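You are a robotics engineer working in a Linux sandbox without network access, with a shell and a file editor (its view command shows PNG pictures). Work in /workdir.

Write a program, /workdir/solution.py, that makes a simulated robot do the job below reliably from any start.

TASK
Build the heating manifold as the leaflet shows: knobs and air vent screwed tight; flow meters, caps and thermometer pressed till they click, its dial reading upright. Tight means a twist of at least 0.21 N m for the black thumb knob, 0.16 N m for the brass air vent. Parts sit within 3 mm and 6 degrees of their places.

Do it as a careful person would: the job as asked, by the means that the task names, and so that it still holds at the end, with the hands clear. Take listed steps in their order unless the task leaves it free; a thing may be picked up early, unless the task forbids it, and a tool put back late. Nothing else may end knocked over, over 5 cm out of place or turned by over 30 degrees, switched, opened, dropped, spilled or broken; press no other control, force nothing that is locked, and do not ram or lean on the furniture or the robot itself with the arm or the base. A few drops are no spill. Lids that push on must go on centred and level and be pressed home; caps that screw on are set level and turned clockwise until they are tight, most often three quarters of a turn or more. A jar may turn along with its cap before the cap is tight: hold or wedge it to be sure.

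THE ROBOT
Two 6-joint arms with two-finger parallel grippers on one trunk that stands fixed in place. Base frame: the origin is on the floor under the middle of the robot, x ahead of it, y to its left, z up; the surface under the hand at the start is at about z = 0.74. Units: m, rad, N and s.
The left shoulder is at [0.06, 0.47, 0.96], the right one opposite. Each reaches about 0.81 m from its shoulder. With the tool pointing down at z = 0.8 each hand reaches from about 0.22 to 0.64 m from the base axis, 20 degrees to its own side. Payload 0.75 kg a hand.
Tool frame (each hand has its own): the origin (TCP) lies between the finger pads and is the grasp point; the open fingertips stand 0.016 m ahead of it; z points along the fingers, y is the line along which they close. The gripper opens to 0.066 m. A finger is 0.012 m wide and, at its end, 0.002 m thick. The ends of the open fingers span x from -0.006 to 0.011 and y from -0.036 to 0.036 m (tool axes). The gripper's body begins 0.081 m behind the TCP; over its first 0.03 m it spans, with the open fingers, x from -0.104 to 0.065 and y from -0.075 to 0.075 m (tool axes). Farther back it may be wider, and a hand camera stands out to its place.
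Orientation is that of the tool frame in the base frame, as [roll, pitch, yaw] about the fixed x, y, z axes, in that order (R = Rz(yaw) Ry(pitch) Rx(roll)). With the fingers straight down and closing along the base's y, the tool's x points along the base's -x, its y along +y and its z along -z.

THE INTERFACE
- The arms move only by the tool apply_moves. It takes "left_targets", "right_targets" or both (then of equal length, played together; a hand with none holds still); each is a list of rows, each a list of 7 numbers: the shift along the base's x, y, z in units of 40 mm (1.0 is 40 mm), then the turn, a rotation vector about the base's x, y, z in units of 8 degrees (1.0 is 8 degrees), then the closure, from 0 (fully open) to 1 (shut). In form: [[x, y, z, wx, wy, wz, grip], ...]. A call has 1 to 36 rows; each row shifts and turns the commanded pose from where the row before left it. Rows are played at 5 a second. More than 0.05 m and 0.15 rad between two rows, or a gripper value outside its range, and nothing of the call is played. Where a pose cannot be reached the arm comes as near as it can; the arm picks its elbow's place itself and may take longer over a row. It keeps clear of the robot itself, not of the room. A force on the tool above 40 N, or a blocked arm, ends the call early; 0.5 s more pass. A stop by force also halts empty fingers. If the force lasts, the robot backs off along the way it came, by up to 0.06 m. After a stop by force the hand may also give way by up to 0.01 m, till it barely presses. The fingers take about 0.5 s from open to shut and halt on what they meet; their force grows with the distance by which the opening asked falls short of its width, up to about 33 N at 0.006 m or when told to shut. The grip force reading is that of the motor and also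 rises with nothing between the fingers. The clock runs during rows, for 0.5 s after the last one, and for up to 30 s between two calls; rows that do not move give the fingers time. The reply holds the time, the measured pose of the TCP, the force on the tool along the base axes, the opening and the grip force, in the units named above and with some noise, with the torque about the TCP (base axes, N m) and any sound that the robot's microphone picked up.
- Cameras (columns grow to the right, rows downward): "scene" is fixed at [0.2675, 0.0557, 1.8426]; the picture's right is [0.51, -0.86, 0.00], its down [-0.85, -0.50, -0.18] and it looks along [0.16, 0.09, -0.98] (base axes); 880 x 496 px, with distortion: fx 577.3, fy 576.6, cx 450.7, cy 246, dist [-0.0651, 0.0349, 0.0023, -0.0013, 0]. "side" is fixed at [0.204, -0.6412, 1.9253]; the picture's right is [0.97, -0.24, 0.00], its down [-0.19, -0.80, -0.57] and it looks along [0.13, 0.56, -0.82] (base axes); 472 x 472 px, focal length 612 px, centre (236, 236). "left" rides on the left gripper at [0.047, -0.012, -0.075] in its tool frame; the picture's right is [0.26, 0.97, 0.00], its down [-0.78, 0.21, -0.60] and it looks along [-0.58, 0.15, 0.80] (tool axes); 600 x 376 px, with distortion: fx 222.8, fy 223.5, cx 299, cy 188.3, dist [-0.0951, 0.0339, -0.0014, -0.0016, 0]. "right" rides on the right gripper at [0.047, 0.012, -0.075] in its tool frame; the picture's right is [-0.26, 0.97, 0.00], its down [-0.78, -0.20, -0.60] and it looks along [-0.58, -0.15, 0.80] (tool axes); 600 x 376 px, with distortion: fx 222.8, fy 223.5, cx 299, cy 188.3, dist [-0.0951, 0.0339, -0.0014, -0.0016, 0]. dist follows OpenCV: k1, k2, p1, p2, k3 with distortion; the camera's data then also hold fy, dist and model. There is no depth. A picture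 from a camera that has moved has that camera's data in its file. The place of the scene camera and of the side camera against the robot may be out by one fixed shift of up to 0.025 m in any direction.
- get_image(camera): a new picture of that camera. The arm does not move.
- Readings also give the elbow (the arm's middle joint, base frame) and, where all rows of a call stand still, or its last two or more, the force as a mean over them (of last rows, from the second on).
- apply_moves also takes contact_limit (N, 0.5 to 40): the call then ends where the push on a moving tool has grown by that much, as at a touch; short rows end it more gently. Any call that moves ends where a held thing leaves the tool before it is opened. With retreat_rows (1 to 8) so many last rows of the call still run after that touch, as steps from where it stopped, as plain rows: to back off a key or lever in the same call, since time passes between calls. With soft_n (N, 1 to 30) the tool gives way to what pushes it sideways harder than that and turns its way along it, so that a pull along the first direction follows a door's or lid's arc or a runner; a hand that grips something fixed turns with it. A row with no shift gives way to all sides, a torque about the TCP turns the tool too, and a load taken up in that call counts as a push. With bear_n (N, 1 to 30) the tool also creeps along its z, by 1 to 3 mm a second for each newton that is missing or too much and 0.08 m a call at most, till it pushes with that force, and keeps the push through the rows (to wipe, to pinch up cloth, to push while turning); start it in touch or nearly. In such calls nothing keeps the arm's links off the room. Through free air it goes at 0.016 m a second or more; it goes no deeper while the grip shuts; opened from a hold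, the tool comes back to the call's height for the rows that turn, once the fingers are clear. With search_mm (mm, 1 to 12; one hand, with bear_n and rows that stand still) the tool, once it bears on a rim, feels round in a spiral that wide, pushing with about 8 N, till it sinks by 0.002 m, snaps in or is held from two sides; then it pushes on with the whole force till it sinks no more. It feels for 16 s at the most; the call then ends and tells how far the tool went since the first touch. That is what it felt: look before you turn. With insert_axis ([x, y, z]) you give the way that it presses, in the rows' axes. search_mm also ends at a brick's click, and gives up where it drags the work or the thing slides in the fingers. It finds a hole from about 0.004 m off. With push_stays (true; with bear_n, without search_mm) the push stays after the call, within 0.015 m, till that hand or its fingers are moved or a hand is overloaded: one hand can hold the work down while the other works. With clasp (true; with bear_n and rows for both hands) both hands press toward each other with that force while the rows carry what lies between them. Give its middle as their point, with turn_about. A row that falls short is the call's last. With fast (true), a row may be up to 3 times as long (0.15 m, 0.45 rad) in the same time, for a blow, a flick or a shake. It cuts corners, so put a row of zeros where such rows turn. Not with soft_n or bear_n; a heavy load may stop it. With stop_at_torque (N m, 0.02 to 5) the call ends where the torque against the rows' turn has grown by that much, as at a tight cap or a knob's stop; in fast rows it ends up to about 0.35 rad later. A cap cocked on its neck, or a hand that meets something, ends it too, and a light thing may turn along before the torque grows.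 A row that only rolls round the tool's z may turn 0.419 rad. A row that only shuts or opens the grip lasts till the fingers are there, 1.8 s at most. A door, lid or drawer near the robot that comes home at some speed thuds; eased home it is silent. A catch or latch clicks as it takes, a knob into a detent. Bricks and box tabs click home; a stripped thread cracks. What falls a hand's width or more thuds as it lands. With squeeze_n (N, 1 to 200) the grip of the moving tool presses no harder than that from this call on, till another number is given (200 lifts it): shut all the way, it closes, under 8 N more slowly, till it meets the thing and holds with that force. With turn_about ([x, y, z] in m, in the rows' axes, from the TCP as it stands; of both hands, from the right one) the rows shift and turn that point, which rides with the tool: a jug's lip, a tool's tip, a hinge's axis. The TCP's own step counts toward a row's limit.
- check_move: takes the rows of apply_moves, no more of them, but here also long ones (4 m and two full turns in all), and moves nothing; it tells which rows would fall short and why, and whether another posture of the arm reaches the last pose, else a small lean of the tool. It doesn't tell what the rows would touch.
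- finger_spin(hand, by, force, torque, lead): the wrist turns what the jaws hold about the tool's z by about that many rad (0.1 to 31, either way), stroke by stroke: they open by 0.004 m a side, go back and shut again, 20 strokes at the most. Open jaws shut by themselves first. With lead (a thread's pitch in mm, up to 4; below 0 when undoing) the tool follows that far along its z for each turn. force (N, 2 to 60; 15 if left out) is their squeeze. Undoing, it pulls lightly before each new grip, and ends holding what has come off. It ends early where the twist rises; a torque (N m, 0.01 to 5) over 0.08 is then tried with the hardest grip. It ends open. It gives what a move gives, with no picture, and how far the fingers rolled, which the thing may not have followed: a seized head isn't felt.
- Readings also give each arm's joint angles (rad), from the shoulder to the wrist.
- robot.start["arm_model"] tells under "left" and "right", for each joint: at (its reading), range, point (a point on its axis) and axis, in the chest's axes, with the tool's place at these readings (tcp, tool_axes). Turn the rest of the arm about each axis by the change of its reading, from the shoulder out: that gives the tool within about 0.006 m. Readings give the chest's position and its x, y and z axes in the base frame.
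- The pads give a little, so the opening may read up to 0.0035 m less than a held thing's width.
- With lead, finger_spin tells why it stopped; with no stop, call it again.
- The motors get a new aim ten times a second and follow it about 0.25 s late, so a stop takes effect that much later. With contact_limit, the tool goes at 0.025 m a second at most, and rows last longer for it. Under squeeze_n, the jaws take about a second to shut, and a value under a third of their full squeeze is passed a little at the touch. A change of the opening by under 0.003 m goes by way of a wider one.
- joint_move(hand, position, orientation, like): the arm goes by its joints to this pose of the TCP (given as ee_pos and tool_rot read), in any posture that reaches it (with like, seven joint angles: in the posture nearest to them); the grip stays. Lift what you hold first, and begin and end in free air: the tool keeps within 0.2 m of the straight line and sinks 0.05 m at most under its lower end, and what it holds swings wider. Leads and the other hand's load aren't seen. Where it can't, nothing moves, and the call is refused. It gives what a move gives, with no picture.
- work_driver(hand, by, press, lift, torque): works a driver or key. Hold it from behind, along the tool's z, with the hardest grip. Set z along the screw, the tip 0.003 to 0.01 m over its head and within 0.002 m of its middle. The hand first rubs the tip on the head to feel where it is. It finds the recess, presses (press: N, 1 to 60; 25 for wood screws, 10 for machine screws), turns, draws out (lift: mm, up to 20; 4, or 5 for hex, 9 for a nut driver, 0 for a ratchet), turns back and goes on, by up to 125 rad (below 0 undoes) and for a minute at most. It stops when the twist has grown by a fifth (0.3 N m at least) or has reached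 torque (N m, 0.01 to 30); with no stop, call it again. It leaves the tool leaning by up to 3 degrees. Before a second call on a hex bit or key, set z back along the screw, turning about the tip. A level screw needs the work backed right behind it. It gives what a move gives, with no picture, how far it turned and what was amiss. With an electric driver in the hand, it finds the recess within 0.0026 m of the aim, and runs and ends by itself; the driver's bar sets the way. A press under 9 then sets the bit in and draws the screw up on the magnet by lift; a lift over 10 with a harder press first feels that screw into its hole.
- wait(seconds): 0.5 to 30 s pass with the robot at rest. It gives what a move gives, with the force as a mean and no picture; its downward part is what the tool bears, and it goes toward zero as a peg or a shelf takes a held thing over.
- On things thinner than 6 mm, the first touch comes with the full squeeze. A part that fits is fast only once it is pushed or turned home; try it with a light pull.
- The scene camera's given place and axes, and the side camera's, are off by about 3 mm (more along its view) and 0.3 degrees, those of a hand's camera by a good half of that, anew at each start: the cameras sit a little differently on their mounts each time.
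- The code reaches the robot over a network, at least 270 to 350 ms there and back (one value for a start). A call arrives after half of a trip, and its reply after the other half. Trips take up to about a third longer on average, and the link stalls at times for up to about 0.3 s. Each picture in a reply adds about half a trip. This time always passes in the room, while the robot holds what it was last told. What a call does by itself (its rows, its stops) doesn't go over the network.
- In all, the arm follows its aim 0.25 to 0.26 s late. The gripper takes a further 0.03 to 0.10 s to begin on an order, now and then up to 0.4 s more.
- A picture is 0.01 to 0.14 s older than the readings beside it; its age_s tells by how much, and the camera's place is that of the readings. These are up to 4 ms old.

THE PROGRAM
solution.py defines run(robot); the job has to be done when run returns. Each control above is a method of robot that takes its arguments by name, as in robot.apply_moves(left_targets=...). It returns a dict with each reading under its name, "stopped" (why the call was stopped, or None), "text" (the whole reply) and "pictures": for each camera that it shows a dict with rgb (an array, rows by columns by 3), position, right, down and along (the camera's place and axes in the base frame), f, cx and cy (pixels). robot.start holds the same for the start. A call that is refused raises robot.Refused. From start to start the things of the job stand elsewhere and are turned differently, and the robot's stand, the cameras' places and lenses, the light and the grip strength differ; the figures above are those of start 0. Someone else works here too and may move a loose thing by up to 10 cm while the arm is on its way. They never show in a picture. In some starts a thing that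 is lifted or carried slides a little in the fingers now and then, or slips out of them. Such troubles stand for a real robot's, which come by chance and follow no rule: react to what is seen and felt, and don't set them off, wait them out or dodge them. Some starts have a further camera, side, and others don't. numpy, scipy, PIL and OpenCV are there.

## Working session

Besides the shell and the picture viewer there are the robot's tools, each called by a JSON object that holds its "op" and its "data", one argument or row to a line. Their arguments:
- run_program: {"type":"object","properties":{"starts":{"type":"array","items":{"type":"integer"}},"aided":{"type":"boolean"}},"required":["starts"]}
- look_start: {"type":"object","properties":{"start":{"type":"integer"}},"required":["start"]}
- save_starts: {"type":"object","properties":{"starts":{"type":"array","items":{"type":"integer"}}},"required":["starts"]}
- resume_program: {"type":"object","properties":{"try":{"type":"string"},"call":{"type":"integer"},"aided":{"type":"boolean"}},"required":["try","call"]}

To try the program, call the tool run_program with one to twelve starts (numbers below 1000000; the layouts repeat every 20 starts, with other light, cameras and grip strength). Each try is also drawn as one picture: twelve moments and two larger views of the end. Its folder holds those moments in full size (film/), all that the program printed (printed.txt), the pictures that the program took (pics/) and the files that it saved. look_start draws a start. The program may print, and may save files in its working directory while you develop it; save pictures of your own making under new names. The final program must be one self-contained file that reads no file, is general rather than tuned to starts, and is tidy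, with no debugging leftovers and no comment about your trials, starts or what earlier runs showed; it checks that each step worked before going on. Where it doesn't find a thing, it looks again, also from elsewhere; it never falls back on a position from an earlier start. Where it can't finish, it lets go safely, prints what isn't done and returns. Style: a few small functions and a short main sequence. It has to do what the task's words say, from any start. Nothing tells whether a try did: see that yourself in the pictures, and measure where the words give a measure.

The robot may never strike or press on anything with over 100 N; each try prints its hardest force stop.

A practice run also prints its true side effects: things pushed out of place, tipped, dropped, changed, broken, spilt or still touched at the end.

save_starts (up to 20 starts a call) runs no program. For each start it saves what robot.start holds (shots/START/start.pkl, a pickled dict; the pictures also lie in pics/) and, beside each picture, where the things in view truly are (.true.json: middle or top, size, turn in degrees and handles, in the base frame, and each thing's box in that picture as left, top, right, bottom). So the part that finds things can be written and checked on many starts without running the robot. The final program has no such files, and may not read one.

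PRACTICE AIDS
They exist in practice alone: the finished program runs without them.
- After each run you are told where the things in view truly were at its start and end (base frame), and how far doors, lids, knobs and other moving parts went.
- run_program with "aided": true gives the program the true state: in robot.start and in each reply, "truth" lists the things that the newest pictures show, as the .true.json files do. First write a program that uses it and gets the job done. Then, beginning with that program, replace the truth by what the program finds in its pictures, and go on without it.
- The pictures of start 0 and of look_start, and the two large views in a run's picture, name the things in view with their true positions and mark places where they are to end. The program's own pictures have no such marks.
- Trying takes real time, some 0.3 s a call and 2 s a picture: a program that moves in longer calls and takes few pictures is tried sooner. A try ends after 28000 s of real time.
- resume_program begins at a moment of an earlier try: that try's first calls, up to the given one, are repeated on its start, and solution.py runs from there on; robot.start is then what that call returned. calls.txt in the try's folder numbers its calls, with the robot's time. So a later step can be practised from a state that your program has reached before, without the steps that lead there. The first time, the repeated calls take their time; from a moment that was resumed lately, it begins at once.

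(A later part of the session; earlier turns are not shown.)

View /workdir/v/a.png

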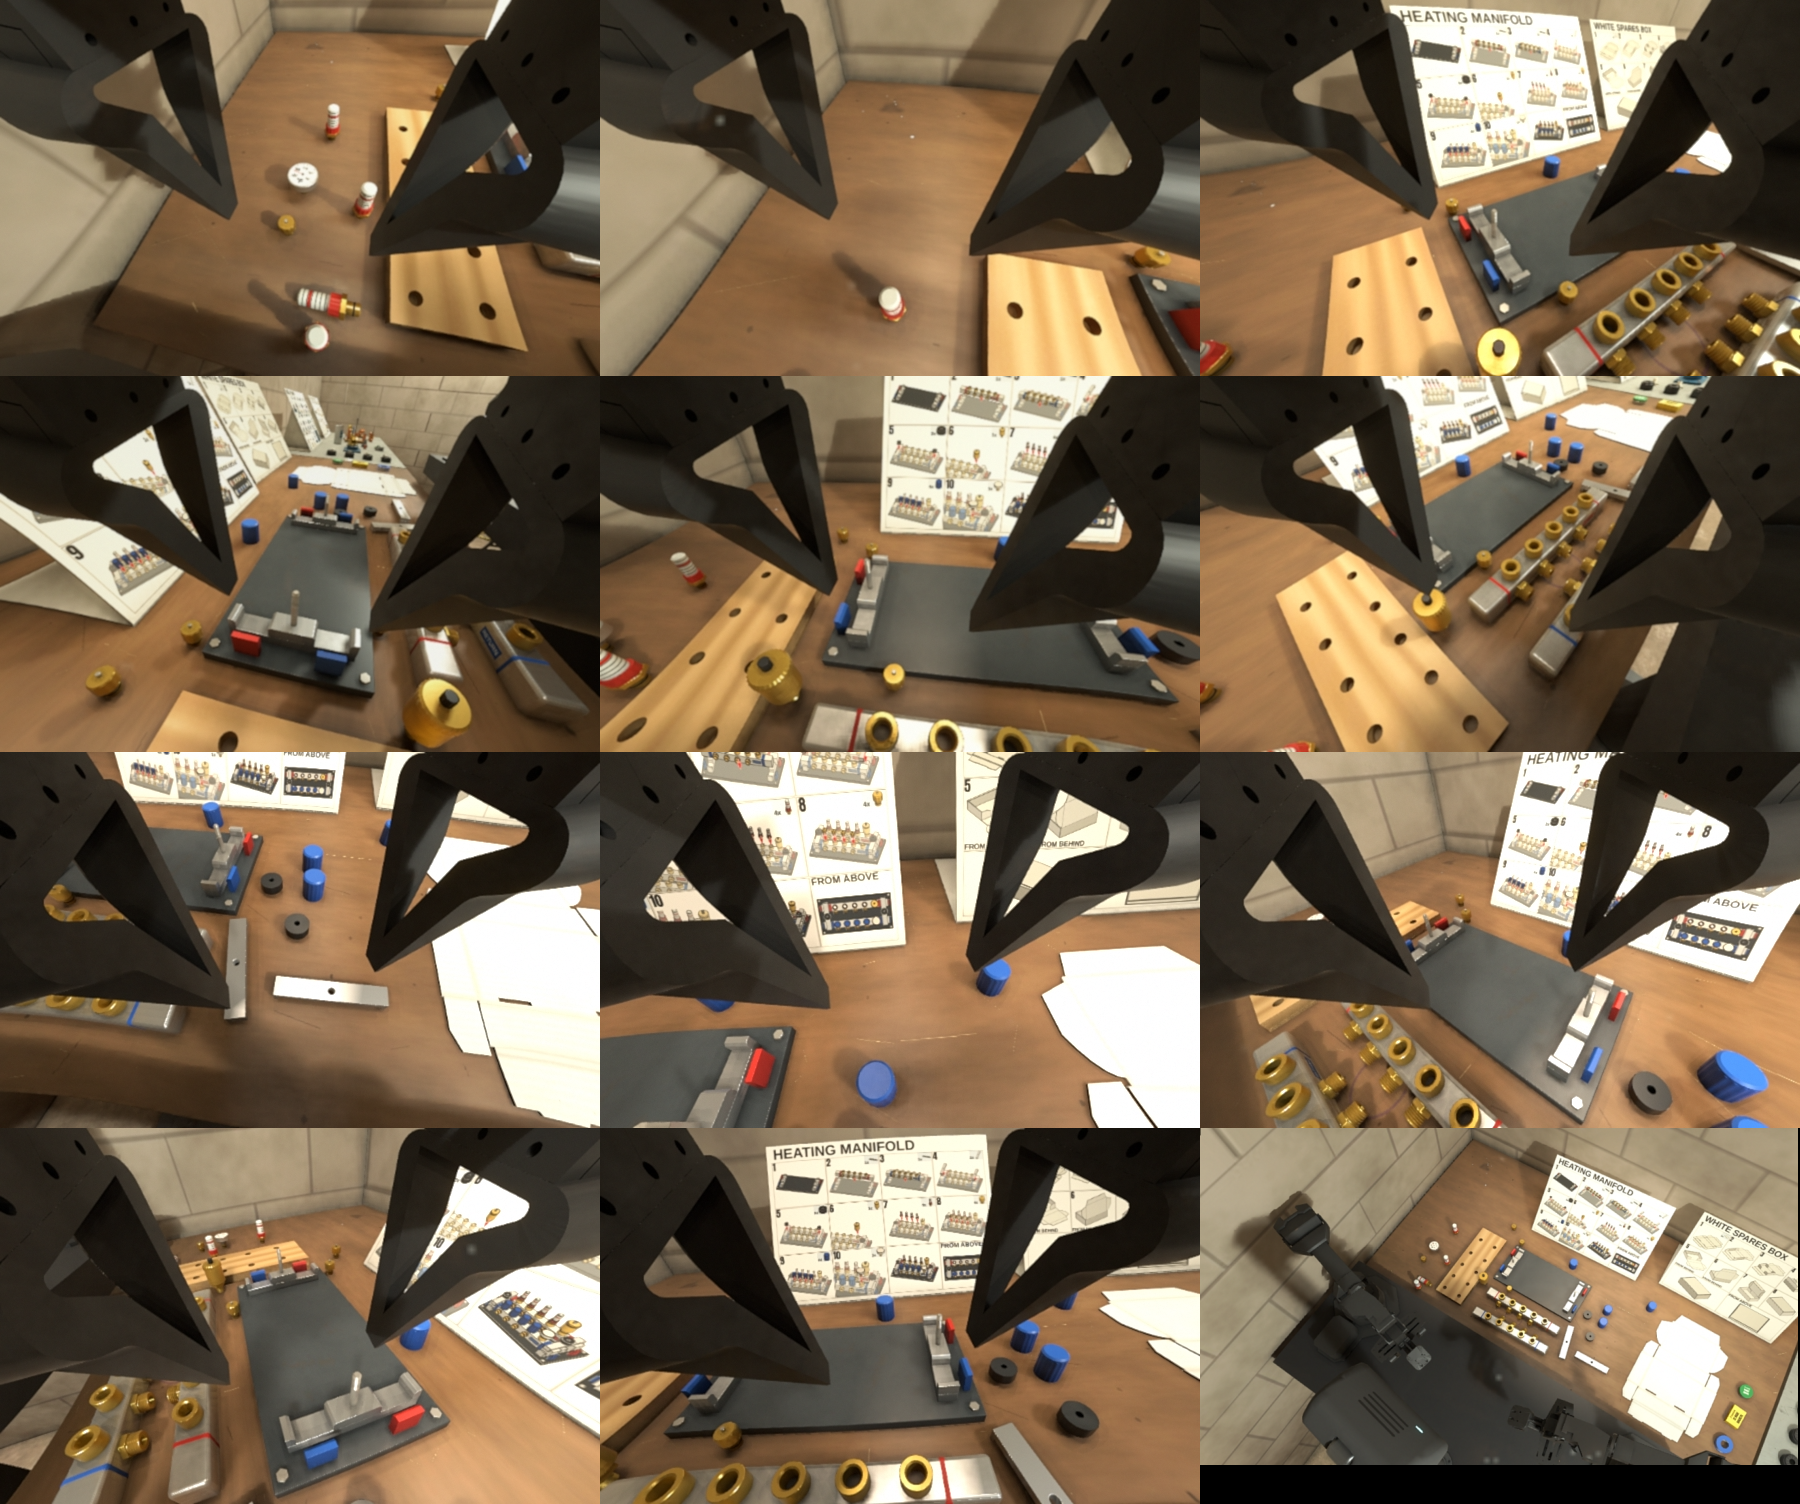

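```bash
cd /workdir; ls; cat src/a_geometry.py src/b_models.py
```

```text
ba.py
core.py
dev.py
exp.py
exp_011.py
exp_012.py
exp_016.py
exp_018.py
exp_019.py
exp_020.py
explib.py
explib2.py
fiterr.py
gauge.py
jl.py
kin.py
mk.sh
mont.py
pics
plot.py
pm.py
runs
shots
solution.py
spy.py
src
start0
sv.py
v
"""Builds the heating manifold: bars, bridges, knobs, vent, flow meters, inserts, caps, thermometer.

Every part has a small solid model. The scene camera finds the parts roughly; the hand cameras
fit the models' edges to place them exactly, and calibrate the arms against the base plate.
Poses are 4 x 4 matrices in metres; the models' measures are in millimetres.
"""
import functools
import itertools

import cv2
import numpy as np
from scipy.spatial.transform import Rotation

MM = 0.001
DEG = np.pi / 180
BENCH = 0.74
HANDS = ("left", "right")


class Trouble(Exception):
    """A step did not work out."""


# ---------------------------------------------------------------- poses

def pose(position=(0, 0, 0), turn=(0, 0, 0)):
    """Pose from a position and a rotation vector."""
    matrix = np.eye(4)
    matrix[:3, :3] = cv2.Rodrigues(np.array(turn, float))[0]
    matrix[:3, 3] = position
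    return matrix


def inverse(matrix):
    result = np.eye(4)
    result[:3, :3] = matrix[:3, :3].T
    result[:3, 3] = -matrix[:3, 3] @ matrix[:3, :3]
    return result


def apply(matrix, points):
    return np.asarray(points) @ matrix[:3, :3].T + matrix[:3, 3]


def nudged(matrix, step):
    """The pose shifted by step[:3] and turned about its own origin by step[3:], in the outer axes."""
    result = pose(matrix[:3, 3] + step[:3], step[3:])
    result[:3, :3] = result[:3, :3] @ matrix[:3, :3]
    return result


def raised(matrix, height):
    return nudged(matrix, (0, 0, height, 0, 0, 0))


def difference(goal, start):
    """The step that nudges start into goal."""
    turn = Rotation.from_matrix(goal[:3, :3] @ start[:3, :3].T).as_rotvec()
    return np.r_[goal[:3, 3] - start[:3, 3], turn]


def lever(offset):
    """Maps a step of a pose to the step of a pose that rides with it at this offset."""
    result = np.eye(6)
    result[:3, 3:] = np.cross(np.eye(3), offset).T
    return result


def unit(vectors):
    return vectors / (np.linalg.norm(vectors, axis=-1, keepdims=True) + 1e-12)


def yaw_of(matrix):
    return np.arctan2(matrix[1, 0], matrix[0, 0])


def spread(xy, z, lean, yaw):
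    """Covariance of a step, from standard deviations in millimetres and degrees."""
    return np.diag(np.square([xy * MM, xy * MM, z * MM, lean * DEG, lean * DEG, yaw * DEG]))


# ---------------------------------------------------------------- solid models

BLUE, RED, BRASS, GREY, WHITE, DARK = range(6)


def block(colour, x, y, z):
    (x0, x1), (y0, y1), (z0, z1) = sorted(x), sorted(y), sorted(z)
    ring = [(x0, y0), (x1, y0), (x1, y1), (x0, y1)]
    return colour, np.c_[ring, [z0] * 4], np.c_[ring, [z1] * 4]


def wedge(colour, lower, upper):
    """A solid between two level rectangles, each (x range, y range, z)."""
    return (colour, *(block(colour, x, y, (z, z))[1] for x, y, z in (lower, upper)))


def drum(colour, radius, z, at=(0, 0), sides=20, top_radius=None):
    angles = np.arange(sides) * 2 * np.pi / sides
    ring = np.c_[np.cos(angles), np.sin(angles)]
    return (colour, np.c_[at + ring * radius, [z[0]] * sides],
            np.c_[at + ring * (top_radius or radius), [z[1]] * sides])


def bore(radius, z, at=(0, 0)):
    """The dark mouth of a hole."""
    return drum(DARK, radius, (z, z + 0.1), at, 20 if radius > 4 else 12)


def moved(solid, position=(0, 0, 0), turn=(0, 0, 0)):
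    colour, lower, upper = solid
    return colour, apply(pose(position, turn), lower), apply(pose(position, turn), upper)


class Model:
    """Convex prisms, each (colour, lower ring, upper ring), with points sampled along their edges."""

    def __init__(self, solids, spacing=2.0):
        self.solids = solids
        planes, samples, self.first_plane = [], [], []
        for index, (colour, lower, upper) in enumerate(solids):
            sides = unit(np.cross(np.roll(lower, -1, 0) - lower, upper - lower))
            bottom = -unit(np.cross(lower, np.roll(lower, -1, 0)).sum(0))
            top = unit(np.cross(upper, np.roll(upper, -1, 0)).sum(0))
            self.first_plane.append(len(planes))
            planes += [np.r_[n, -n @ p * MM] for n, p in zip([*sides, bottom, top], [*lower, lower[0], upper[0]])]
            for i in range(len(lower)):
                for a, b, faces, sharp in ((lower[i - 1], lower[i], (bottom, sides[i - 1]), True),
                                           (upper[i - 1], upper[i], (top, sides[i - 1]), True),
                                           (lower[i], upper[i], (sides[i - 1], sides[i]), len(lower) < 8)):
                    count = int(np.linalg.norm(b - a) / spacing + 0.877) or 1
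                    samples += [np.r_[(a + (b - a) * (k + 0.5) / count) * MM, (b - a) / count * MM, *faces,
                                      sharp, colour, index] for k in range(count)]
        self.planes = np.array(planes, np.float32)
        samples = np.array(samples)
        colours = np.array([solid[0] for solid in solids])
        touching = (self.depths(samples[:, :3]) < 0.05 * MM) & (samples[:, 14:] != np.arange(len(solids)))
        samples = samples[~(touching & (samples[:, 13:14] == colours)).any(1)]
        self.points, self.spans, self.face_a, self.face_b = (samples[:, i:i + 3] for i in (0, 3, 6, 9))
        self.sharp, self.colour = samples[:, 12] > 0, samples[:, 13].astype(int)
        self.corners = np.vstack([ring for solid in solids for ring in solid[1:]]) * MM
        self.low, self.high = self.corners.min(0), self.corners.max(0)

    def heights(self, points):
        return np.asarray(points, np.float32) @ self.planes[:, :3].T + self.planes[:, 3]

    def depths(self, points):
        """About how far each point lies outside each solid."""
        return np.maximum.reduceat(self.heights(points), self.first_plane, axis=1)

    def hides(self, points, eye, margin=-0.3 * MM):
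        """Which points cannot be seen from the eye."""
        start, end = self.heights(points) - margin, self.heights(eye) - margin
        with np.errstate(divide="ignore", invalid="ignore"):
            crossing = start / (start - end)
        enter = np.maximum.reduceat(np.where(start > 0, np.where(end > 0, 2, crossing), 0), self.first_plane, axis=1)
        leave = np.minimum.reduceat(np.where((start <= 0) & (end > 0), crossing, 1), self.first_plane, axis=1)
        return (enter < leave).any(1)


# ---------------------------------------------------------------- the things on the bench

PORTS = (84, 42, 0, -42, -84)
SLOT, SADDLE = 37, 122
PLATE_TOP, SADDLE_TOP, STUD_TOP, BAR_HEIGHT, PORT_TOP = 12, 24, 76, 30, 44
RACK_TOP = 18
RACK_HOLES = list(itertools.product((99, 35.5, -19, -71.8, -124.5), (-29.8, 29.8)))


def plate_model():
    solids = [block(DARK, (-78, 78), (-156, 156), (0, PLATE_TOP))]
    for end in (1, -1):
        y = (end * (SADDLE - 10), end * (SADDLE + 10))
        solids += [block(GREY, (-60, 60), y, (PLATE_TOP, SADDLE_TOP)), block(GREY, (-21.4, 21.4), y, (SADDLE_TOP, 33)),
                   wedge(GREY, ((-21.4, 21.4), y, 33), ((-19, 19), y, 36)), drum(GREY, 3, (36, STUD_TOP), (0, end * SADDLE), 12)]
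        for row, colour in ((1, RED), (-1, BLUE)):
            solids += [drum(GREY, 4.4, (PLATE_TOP, 16), (row * 69, end * 146), 12),
                       block(colour, (row * 25, row * 49), (end * 141, end * 148), (PLATE_TOP, 36)),
                       block(GREY, (row * 52.6, row * 60), y, (SADDLE_TOP, 33)),
                       wedge(GREY, ((row * 52.6, row * 60), y, 33), ((row * 55, row * 60), y, 36))]
    return Model(solids)


def bar_model(band):
    def beam(colour, y, half):
        ring = np.array([(2.5 - half, -half), (half - 2.5, -half), (half, 2.5 - half), (half, half - 2.5)])
        x, z = np.vstack([ring, -ring]).T
        return (colour, *(np.c_[x, [end] * 8, z + BAR_HEIGHT / 2] for end in sorted(y, reverse=True)))

    solids = [beam(GREY, (-139, 139), 15), beam(band, (102.5, 105.5), 15.15), beam(band, (-102.5, -105.5), 15.15)]
    for y in PORTS:
        solids += [drum(BRASS, 10.7, (BAR_HEIGHT, PORT_TOP), (0, y)), bore(6, PORT_TOP, (0, y))]
    for y, (radius, span) in itertools.product(PORTS[:4], ((10.5, (15, 21)), (8, (21, 30)))):
        solids.append(moved(drum(BRASS, radius, span, sides=12), (0, y, 15), (0, -np.pi / 2, 0)))
    return Model(solids)


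def turned(*steps, more=()):
    """A turned part from its steps: colour, radius, lower and upper height, and the upper radius of a cone."""
    return Model([drum(colour, radius, (low, high), top_radius=max(cone, default=None))
                  for colour, radius, low, high, *cone in steps] + list(more), 1.5)


@functools.lru_cache(None)
def finger_model(opening, solid=False):
    """Both fingers in the tool's frame: their open frames, or their bulk, which hides things."""
    solids = []
    for side in (1, -1):
        def cut(x, z):
            return x, (side * (opening / 2 + 0.102 * (16 - z)), side * (opening / 2 + 2.5 + 0.29 * (16 - z))), z
        solids += [wedge(DARK, cut((-6.8, 12.9), -1.2), cut((-0.7, 8.9), 16)),
                   wedge(DARK, cut((-25.9, -16.5), -55.4), cut((-6.8, 3), -1.2)),
                   wedge(DARK, cut((11.2, 22.6), -42.8), cut((3, 12.9), -1.2)),
                   wedge(DARK, cut((22.9, 27.3), -55.4), cut((11.2, 25.2), -42.8)),
                   wedge(DARK, cut((-25, 26), -66), cut((-25.9, 27.3), -55.4))]
        if solid:
            solids += [wedge(DARK, cut((-22, 14), -46), cut((-6, 6), -1.2)),
                       block(DARK, (-27, 30.5), (side * (opening / 2 + 6), side * (opening / 2 + 33)), (-81, -46))]
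    return Model(solids, 50 if solid else 2)


PLATE = plate_model()
RACK = Model([block(BRASS, (-148, 148), (-52.5, 52.5), (0, RACK_TOP))] + [bore(6, RACK_TOP, at) for at in RACK_HOLES])
MODELS = {
    "supply bar": bar_model(RED),
    "return bar": bar_model(BLUE),
    "bridge": Model([block(GREY, (-58, 58), (-10, 10), (7, 15)), block(GREY, (53, 58), (-10, 10), (0, 7)),
                     block(GREY, (-58, -53), (-10, 10), (0, 7)), bore(3.6, 15)]),
    "knob": turned((DARK, 8.5, 0, 5), (DARK, 14.4, 5, 18.5), more=[bore(3, 18.5)]),
    "vent": turned((BRASS, 5.2, 0, 12), (BRASS, 9.6, 12, 18.5), (BRASS, 14.2, 18.5, 56), (DARK, 3.6, 56, 64.5)),
    "flow meter": turned((BRASS, 5.6, 0, 11), (BRASS, 10.5, 11, 18), (RED, 9.6, 18, 28.5), (WHITE, 7.7, 28.5, 55.5),
                         (WHITE, 7.7, 55.5, 58, 6)),
    "insert": turned((BRASS, 5.6, 0, 10.5), (BRASS, 9.1, 10.5, 24.5), (GREY, 1.7, 24.5, 28.7)),
    "cap": turned((BLUE, 14, 0, 32.5), (BLUE, 14, 32.5, 35, 12)),
    "thermometer": turned((BRASS, 5.6, 0, 21), (GREY, 17.5, 21, 33.5), (WHITE, 17, 33.5, 33.6)),
}
```

```bash
cd /workdir; cat src/c_vision.py
```

```text
# ---------------------------------------------------------------- pictures and edge fitting

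# For each colour: how its outline shows in log red, green and blue (inside minus outside), and
# how much a mere step in brightness counts.
CONTRAST = np.array([(-0.7, 0, 0.7), (1.1, -1.1, 0), (0.3, 1.2, -1.5), (-1.3, 0, 1.3), (-0.6, 0.4, 1.0), (-1.0, -0.4, 0.7)])
SHADING = np.array([0.15, 0.15, 0.25, 0.8, 0.3, 0.3])


class View:
    """A picture with its lens and the believed pose of its camera."""

    def __init__(self, picture, camera, occluders=()):
        self.rgb, self.camera, self.occluders = picture["rgb"], camera, list(occluders)
        self.focal = np.array([picture["f"], picture.get("fy", picture["f"])])
        self.centre = np.array([picture["cx"], picture["cy"]])
        self.distortion = np.array(picture.get("dist", np.zeros(5)), float)
        self.size = np.array(self.rgb.shape[1::-1])
        self.logs = np.log(self.rgb.astype(np.float32) + 14)
        self.slopes = {}

    def project(self, points):
        local = apply(inverse(self.camera), points)
        flat = np.clip(local[..., :2] / np.maximum(local[..., 2:], 1e-3), -3, 3)
        x, y = flat[..., 0], flat[..., 1]
        k1, k2, p1, p2, k3 = self.distortion
        r2 = x * x + y * y
        scale = 1 + r2 * (k1 + r2 * (k2 + r2 * k3))
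        bent = np.stack([x * scale + 2 * p1 * x * y + p2 * (r2 + 2 * x * x),
                         y * scale + 2 * p2 * x * y + p1 * (r2 + 2 * y * y)], -1)
        return self.centre + self.focal * bent

    def on_level(self, pixel, z):
        """The point at height z that shows at this pixel."""
        matrix = np.array([[self.focal[0], 0, self.centre[0]], [0, self.focal[1], self.centre[1]], [0, 0, 1]])
        flat = cv2.undistortPoints(np.array([[pixel]], float), matrix, self.distortion).ravel()
        ray = self.camera[:3, :3] @ np.r_[flat, 1]
        return self.camera[:3, 3] + ray * (z - self.camera[2, 3]) / ray[2]

    def sees(self, points):
        seen = np.ones(len(points), bool)
        for model, place in self.occluders:
            back = inverse(place)
            seen[seen] = ~model.hides(apply(back, points[seen]), apply(back, self.camera[:3, 3]), 0.4 * MM)
        return seen

    def slope(self, blur):
        """Gradients of the colours' contrasts and of the brightness, scaled to the height of a step."""
        if blur not in self.slopes:
            smooth = cv2.GaussianBlur(self.logs, (0, 0), blur) * (2.5 * np.hypot(blur, 0.9))
            mixed = smooth @ np.vstack([CONTRAST, [1 / 3] * 3]).T.astype(np.float32)
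            self.slopes[blur] = np.stack(np.gradient(mixed, axis=(1, 0)), -1)
        return self.slopes[blur]


class Outline:
    """The edge points of a posed model that a view can see, and how they move with the pose."""

    def __init__(self, view, model, place, most=500):
        eye = apply(inverse(place), view.camera[:3, 3])
        sight = eye - model.points
        front_a, front_b = (sight * model.face_a).sum(1) > 0, (sight * model.face_b).sum(1) > 0
        index = np.flatnonzero((front_a != front_b) | (front_a & model.sharp))
        points = apply(place, model.points[index])
        pixels = view.project(points)
        along = view.project(points + model.spans[index] @ place[:3, :3].T) - pixels
        framed = ((pixels > 3) & (pixels < view.size - 4)).all(1)
        length = np.linalg.norm(along, axis=1) * framed
        self.stride = max(1.5, length.sum() / (2 * most))
        pick = np.flatnonzero(np.diff(np.floor(np.cumsum(length) / self.stride), prepend=0) > 0)
        pick = pick[~model.hides(model.points[index[pick]], eye)]
        seen = view.sees(points[pick])
        self.share = framed.mean() * seen.sum() / max(len(seen), 1)
        pick = pick[seen]
        self.index, points, along = index[pick], points[pick], unit(along[pick])
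        self.pixels = view.project(points)
        shifts = np.stack([view.project(points + 1e-5 * axis) - self.pixels for axis in np.eye(3)], -1) / 1e-5
        self.motion = np.concatenate([shifts, np.cross((points - place[:3, 3])[:, None], shifts)], -1)
        outward = np.cross(model.spans[self.index], sight[self.index])
        outward *= np.sign((outward * (model.face_a + model.face_b)[self.index]).sum(1))[:, None]
        normals = along[:, ::-1] * (1, -1)
        self.normals = normals * np.sign(np.einsum("ni,nij,nj->n", normals, shifts, outward @ place[:3, :3].T))[:, None]
        self.colour = model.colour[self.index]
        self.rim = (front_a != front_b)[self.index]
        self.weight = np.where(self.rim, 1.0, 0.4)

    def strength(self, view, pixels, blur):
        """How much the picture looks like each edge point's kind of edge at these pixels (..., n, 2)."""
        slope = view.slope(blur)
        column, row = np.moveaxis(np.clip(pixels + 0.5, 0, view.size - 1).astype(int), -1, 0)
        colour = -(slope[row, column, self.colour] * self.normals).sum(-1)
        shade = np.abs((slope[row, column, -1] * self.normals).sum(-1))
        return np.tanh(1.5 * np.where(self.rim, np.maximum(colour, 0) + SHADING[self.colour] * shade, shade))

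    def profiles(self, view, offsets):
        """Edge strength, interpolated, at these distances along each point's normal."""
        grid = (self.pixels[:, None] + offsets[:, None] * self.normals[:, None]).astype(np.float32)
        rise = np.gradient(cv2.remap(view.logs, grid, None, cv2.INTER_CUBIC, borderMode=cv2.BORDER_REPLICATE), offsets, axis=1)
        rise = cv2.GaussianBlur(rise, (9, 1), 2)
        colour = np.maximum(-np.einsum("nsc,nc->ns", rise, CONTRAST[self.colour]), 0)
        shade = np.abs(rise.mean(2))
        return 3 * np.where(self.rim[:, None], colour + SHADING[self.colour, None] * shade, shade)

    def offsets(self, view, reach):
        """For each point, the distance to the likeliest edge near it and that edge's weight."""
        steps = np.arange(-2 * reach - 1.5, 2 * reach + 1.6, 0.25)
        profile = self.profiles(view, steps)
        peaks = (profile >= np.roll(profile, 1, 1)) & (profile > np.roll(profile, -1, 1))
        peaks[:, [0, -1]] = False
        merit = peaks * np.tanh(1.5 * profile) * np.exp(-0.5 * (steps / reach) ** 2)
        best = np.clip(merit.argmax(1), 1, len(steps) - 2)
        before, at, after = (profile[np.arange(len(best)), best + k] for k in (-1, 0, 1))
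        fine = np.clip(0.5 * (after - before) / np.maximum(2 * at - before - after, 1e-6), -0.5, 0.5)
        return steps[best] + 0.25 * fine, merit.max(1) * self.weight


class Fit:
    """A model's pose in a view: the score tells how well its edges show, the share how much of it is in sight."""

    def __init__(self, view, model, guess, prior):
        self.view, self.model, self.guess = view, model, guess
        self.place, self.prior = guess, prior + 1e-14 * np.eye(6)
        self.score, self.share, self.information = 0.0, 0.0, np.zeros((6, 6))
        if self.search():
            self.polish()

    def search(self, draws=1500):
        """Draws poses from the prior and narrows down on the best of them, from blurred edges to sharp ones."""
        random = np.random.default_rng(0)
        root, stiffness = np.linalg.cholesky(self.prior), np.linalg.inv(self.prior)
        steps, centre = None, np.zeros(6)
        for _ in range(8):
            outline = Outline(self.view, self.model, nudged(self.guess, centre), 110)
            if len(outline.index) < 12:
                return False
            moves = outline.motion.reshape(-1, 6) / np.sqrt(len(outline.index))
            if steps is None:
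                width = np.linalg.norm(moves @ root)
                blur = 4 if width > 14 else 2 if width > 5 else 1
                steps = 1.3 * random.standard_normal((draws * (4 if width > 14 else 1), 6)) @ root.T
                steps[0] = 0
            else:
                cloud = np.linalg.inv(stiffness + moves.T @ moves * 6 / blur ** 2)
                steps = np.vstack([steps, np.repeat(steps, 15, 0) + random.multivariate_normal(np.zeros(6), cloud, 15 * len(steps), method="cholesky")])
            pixels = outline.pixels + ((steps - centre) @ outline.motion.reshape(-1, 6).T).reshape(len(steps), -1, 2)
            merit = outline.strength(self.view, pixels, blur) @ outline.weight / outline.weight.sum()
            merit -= 0.002 * np.einsum("ni,ij,nj->n", steps, stiffness, steps)
            steps = steps[np.argsort(-merit)[:30]]
            settled = np.linalg.norm(moves @ (steps[0] - centre)) < blur
            centre = steps[0]
            if settled and blur == 1:
                break
            blur = max(1, blur // 2) if settled else blur
        self.place = nudged(self.guess, centre)
        return True

    def polish(self):
        """Gauss-Newton steps on the distances to the nearest edges."""
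        stiffness = np.linalg.inv(self.prior)
        for reach in (1.8, 1.3, 1.0, 0.8, 0.8):
            outline = Outline(self.view, self.model, self.place)
            if len(outline.index) < 12:
                return
            offsets, weights = outline.offsets(self.view, reach)
            slopes = np.einsum("ni,nij->nj", outline.normals, outline.motion)
            weighted = slopes.T * weights * min(1.0, outline.stride / 8) / 0.5 ** 2
            self.information = weighted @ slopes
            pull = weighted @ offsets - stiffness @ difference(self.place, self.guess)
            self.place = nudged(self.place, np.linalg.solve(self.information + stiffness, pull))
        self.score = weights.sum() / outline.weight.sum()
        self.share = outline.share
```

```bash
cd /workdir; cat src/d_arm.py
```

```text
# ---------------------------------------------------------------- arms

UPPER_ARM, FOREARM, WRIST_TO_TOOL, ELBOW_CRANK = 0.30586, 0.3, 0.19974, 0.196
FULL_OPENING = 66


def about(axis, angles):
    """Rotation matrices about the x (0), y (1) or z (2) axis."""
    matrix = np.zeros(np.shape(angles) + (3, 3))
    i, j = (axis + 1) % 3, (axis + 2) % 3
    matrix[..., axis, axis] = 1
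    matrix[..., i, i] = matrix[..., j, j] = np.cos(angles)
    matrix[..., j, i], matrix[..., i, j] = np.sin(angles), -np.sin(angles)
    return matrix


def camera_of(picture):
    axes = np.column_stack([picture["right"], picture["down"], picture["along"]])
    return pose(picture["position"], Rotation.from_matrix(axes).as_rotvec())


class Linkage:
    """An arm's kinematics, with the errors of its joint readings as far as they have been learned."""

    def __init__(self, start, name):
        geometry = start["arm_model"][name]
        self.side = np.sign(geometry["axis"][0][2])
        self.shoulder = np.add(start["chest position"], geometry["point"][1])
        self.errors, self.payload = np.zeros(15), 0.0
        self.doubt = np.diag(np.square([1 * DEG] * 3 + [2 * DEG] * 3 + [0.25 * DEG] * 6 + [0.015, 0.015, 0.001]))

    def chain(self, joints):
        """Tool poses, joint axes and points on these axes."""
        waist, shoulder, elbow, twist, pitch, roll = np.moveaxis(joints, -1, 0)
        base = about(2, self.side * waist)
        forearm = base @ about(1, shoulder + elbow)
        wrist = forearm @ about(2, self.side * twist)
        tool = np.zeros(waist.shape + (4, 4))
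        tool[..., :3, :3] = wrist @ about(1, pitch) @ about(2, self.side * roll)
        middle = self.shoulder + UPPER_ARM * (base @ about(1, shoulder + ELBOW_CRANK))[..., 2]
        end = middle + FOREARM * forearm[..., 2]
        tool[..., :3, 3], tool[..., 3, 3] = end + WRIST_TO_TOOL * tool[..., :3, 2], 1
        axes = [self.side * base[..., 2], base[..., 1], base[..., 1], self.side * forearm[..., 2], wrist[..., 1],
                self.side * tool[..., :3, 2]]
        return tool, np.stack(axes, -2), np.stack(np.broadcast_arrays(self.shoulder, self.shoulder, middle, end, end, end), -2)

    def unchain(self, tools):
        """Joint angles for tool poses; the elbow is straight where the pose is too far."""
        x, y, z = np.moveaxis(tools[..., :3, 3] - WRIST_TO_TOOL * tools[..., :3, 2] - self.shoulder, -1, 0)
        cosine = (x * x + y * y + z * z - UPPER_ARM ** 2 - FOREARM ** 2) / (2 * UPPER_ARM * FOREARM)
        heading, bend = np.arctan2(y, x), np.arccos(np.clip(cosine, -1, 1))
        upper = np.arctan2(np.hypot(x, y), z) - np.arctan2(FOREARM * np.sin(bend), UPPER_ARM + FOREARM * np.cos(bend))
        hand = about(1, -upper - bend) @ about(2, -heading) @ tools[..., :3, :3]
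        return np.stack([self.side * heading, upper - ELBOW_CRANK, bend + ELBOW_CRANK,
                         self.side * np.arctan2(hand[..., 1, 2], hand[..., 0, 2]), np.arccos(np.clip(hand[..., 2, 2], -1, 1)),
                         self.side * np.arctan2(hand[..., 2, 1], -hand[..., 2, 0])], -1)

    def loads(self, joints):
        """Rough torques of the arm's own weight on its joints."""
        tool, axes, points = self.chain(joints)
        hand = (tool[..., :3, 3] - 0.11 * tool[..., :3, 2] - 0.012 * tool[..., :3, 0])[..., None, :]
        moment = 9 * (hand - points) + 8 * (points[..., 3:4, :] - points)
        moment += self.payload * (tool[..., None, :3, 3] - points)
        moment[..., :2, :] += 8 * (points[..., 2:3, :] - self.shoulder)
        return np.cross(axes, moment)[..., 2] * -1

    def influence(self, joints):
        """How the joints' true angles depend on the first twelve errors: offsets, sag and play."""
        loads = self.loads(joints)[..., None, :]
        every = np.broadcast_to(np.eye(6), loads.shape[:-2] + (6, 6))
        return np.concatenate([every, (every * loads)[..., 1:5], (every * np.tanh(loads / 0.05))[..., 3:5]], -1)

    def tool_at(self, joints):
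        tools = self.chain(joints + self.influence(joints) @ self.errors[:12])[0]
        tools[..., :3, 3] += self.errors[12:]
        return tools

    def joints_for(self, tools):
        tools = np.array(tools)
        tools[..., :3, 3] -= self.errors[12:]
        joints = self.unchain(tools)
        return joints - self.influence(joints - self.errors[:6]) @ self.errors[:12]

    def sensitivity(self, joints, point):
        """The step of a point that rides with the tool, per unit of each error."""
        _, axes, points = self.chain(joints)
        return np.c_[np.r_[np.cross(axes, point - self.errors[12:] - points).T, axes.T] @ self.influence(joints), np.eye(6, 3)]

    def play(self, joints, point):
        """Covariance of such a point's step from what no calibration removes."""
        slopes = self.sensitivity(joints, point)[:, :6] * [0.08, 0.1, 0.1, 0.15, 0.2, 0.15] * DEG
        return slopes @ slopes.T + spread(0.2, 0.2, 0.05, 0.05)

    def vagueness(self, joints, point):
        """Covariance of the step by which a fixed thing at this point may seem to be off."""
        slopes = self.sensitivity(joints, point)
        return slopes @ self.doubt @ slopes.T + self.play(joints, point)

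    def learn(self, joints, truth, fit):
        """Kalman update from a fit of something whose pose is known."""
        slopes = -self.sensitivity(joints, truth[:3, 3])
        weight = fit.information @ np.linalg.inv(np.eye(6) + self.play(joints, truth[:3, 3]) @ fit.information)
        self.doubt = np.linalg.inv(np.linalg.inv(self.doubt) + slopes.T @ weight @ slopes)
        self.errors = self.errors + self.doubt @ slopes.T @ weight @ difference(fit.place, truth)


def eased(count):
    """Shares of the way after each of so many rows, starting and ending gently."""
    share = np.arange(1, count + 1) / count
    return 0.35 * share + 0.65 * share * share * (3 - 2 * share)


def straight(start, goal, pace=0.025):
    """Tool poses, one a row, on the straight way to the goal."""
    step = difference(goal, start)
    count = int(max(np.linalg.norm(step[:3]) / pace, np.linalg.norm(step[3:]) / (3.5 * pace))) + 1
    return np.array([nudged(start, step * share) for share in eased(count)])


class Arm(Linkage):
    """Moves one arm and looks through its camera."""

    def __init__(self, robot, name):
        super().__init__(robot.start, name)
        self.robot, self.name = robot, name
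        self.slack, self.closure = 0.0, 0.0
        self.note(robot.start)
        picture = robot.start["pictures"][name]
        self.lens = self.mount = inverse(self.chain(self.joints)[0]) @ camera_of(picture)
        self.lens_doubt = spread(1.7, 1.7, 0.15, 0.15)
        self.find_fingers(picture)

    def note(self, reply):
        self.reply = reply
        turn = Rotation.from_euler("xyz", reply[self.name + "_tool_rot"]).as_rotvec()
        self.joints = self.unchain(pose(reply[self.name + "_ee_pos"], turn))
        self.opening = reply[self.name + "_gripper_width"] / MM
        return reply

    @property
    def tool(self):
        return self.tool_at(self.joints)

    def find_fingers(self, picture):
        """Learns how the camera sits on the gripper from a picture of the open fingers."""
        fit = Fit(View(picture, self.lens), finger_model(FULL_OPENING), np.eye(4), self.lens_doubt)
        if fit.score > 0.25:
            self.lens = inverse(fit.place) @ self.lens
            self.lens_doubt = np.linalg.inv(np.linalg.inv(self.lens_doubt) + 0.1 * fit.information)

    def look(self):
        self.picture = self.robot.get_image(camera=self.name)["pictures"][self.name]
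        self.joints = self.unchain(camera_of(self.picture) @ inverse(self.mount))
        return self.view()

    def view(self):
        """The last picture, seen from where the camera is now believed to have been."""
        return View(self.picture, self.tool @ self.lens, [(finger_model(round(self.opening), True), self.tool)])

    def play_rows(self, steps, **options):
        rows = [[*map(float, step[:3] / 0.04), *map(float, step[3:] / (8 * DEG)), self.closure] for step in steps]
        for first in range(0, len(rows), 36):
            if self.note(self.robot.apply_moves(**{self.name + "_targets": rows[first:first + 36]}, **options))["stopped"]:
                break
        return self.reply

    def follow(self, path, still=1, **options):
        """Runs through joint angles, one set a row, leading the shoulder by what its friction holds back."""
        aims = np.array([self.joints, *path])
        for aim, turn, load in zip(aims, np.diff(aims[:, 1], prepend=aims[0, 1]), np.abs(self.loads(aims)[:, 1])):
            band = 0.001 + 0.0015 * load
            self.slack = np.clip(self.slack + 3 * turn, -band, band)
            aim[1] += self.slack
        tools = self.chain(aims)[0]
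        steps = []
        for start, end in zip(tools, tools[1:]):
            step = difference(end, start)
            count = int(max(np.linalg.norm(step[:3]) / 0.049, np.linalg.norm(step[3:]) / 0.148)) + 1
            steps += [step / count] * count
        return self.play_rows(steps + [np.zeros(6)] * still, **options)

    def slide(self, goal, pace=0.025, **options):
        """Moves the tool straight to the goal."""
        return self.follow(self.joints_for(straight(self.tool, goal, pace)), **options)

    def miss(self, goal, point):
        """The step that a point, given in the tool's frame, still lacks."""
        return lever(goal[:3, :3] @ point) @ difference(goal, self.tool)

    def creep(self, goal, point, pace=0.01, **options):
        """Brings the point to its place, never upwards. The wrist, which has least friction, makes up small misses."""
        tool, miss = self.tool, self.miss(goal, point)
        reach = tool[:3, :3] @ (point + (0, 0, WRIST_TO_TOOL))
        sweep = lever(reach)[:3, 3:]
        turn = np.r_[np.linalg.solve(sweep[:2, :2], miss[:2] - sweep[:2, 2] * miss[5]), miss[5]]
        if np.linalg.norm(turn - miss[3:]) > 1.3 * DEG:
            return self.slide(raised(goal, -max(miss[2], 0)), pace, **options)
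        step = lever(tool[:3, 2] * WRIST_TO_TOOL) @ np.r_[0, 0, min(miss[2] - sweep[2] @ turn, 0), turn]
        return self.slide(nudged(tool, step), pace, **options)

    def settle(self, goal, point, across=0.6, upward=2.5, tries=6):
        """Creeps to the goal until the point lies within so many millimetres of its place."""
        for attempt in range(tries + 1):
            miss = self.miss(goal, point)
            if np.hypot(*miss[:2]) < across * MM and abs(miss[2]) < upward * MM and np.linalg.norm(miss[3:]) < 1.6 * DEG:
                return True
            if miss[2] > upward * MM and attempt < tries - 1:
                self.slide(raised(goal, 0.035), still=2)
                self.slide(raised(goal, 0.012), 0.015)
            if attempt == tries or self.creep(goal, point)["stopped"]:
                return False

    def swing(self, joints):
        """Joint angles, one set a row, on the straight way through joint space."""
        count = int(np.max(np.abs(joints - self.joints) / [0.055, 0.055, 0.07, 0.11, 0.11, 0.11])) + 1
        return self.joints + np.outer(eased(count), joints - self.joints)

    def set_fingers(self, opening, **options):
        self.closure = float(np.clip(1 - opening / FULL_OPENING, 0, 1))
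        return self.play_rows([np.zeros(6)], **options)
```

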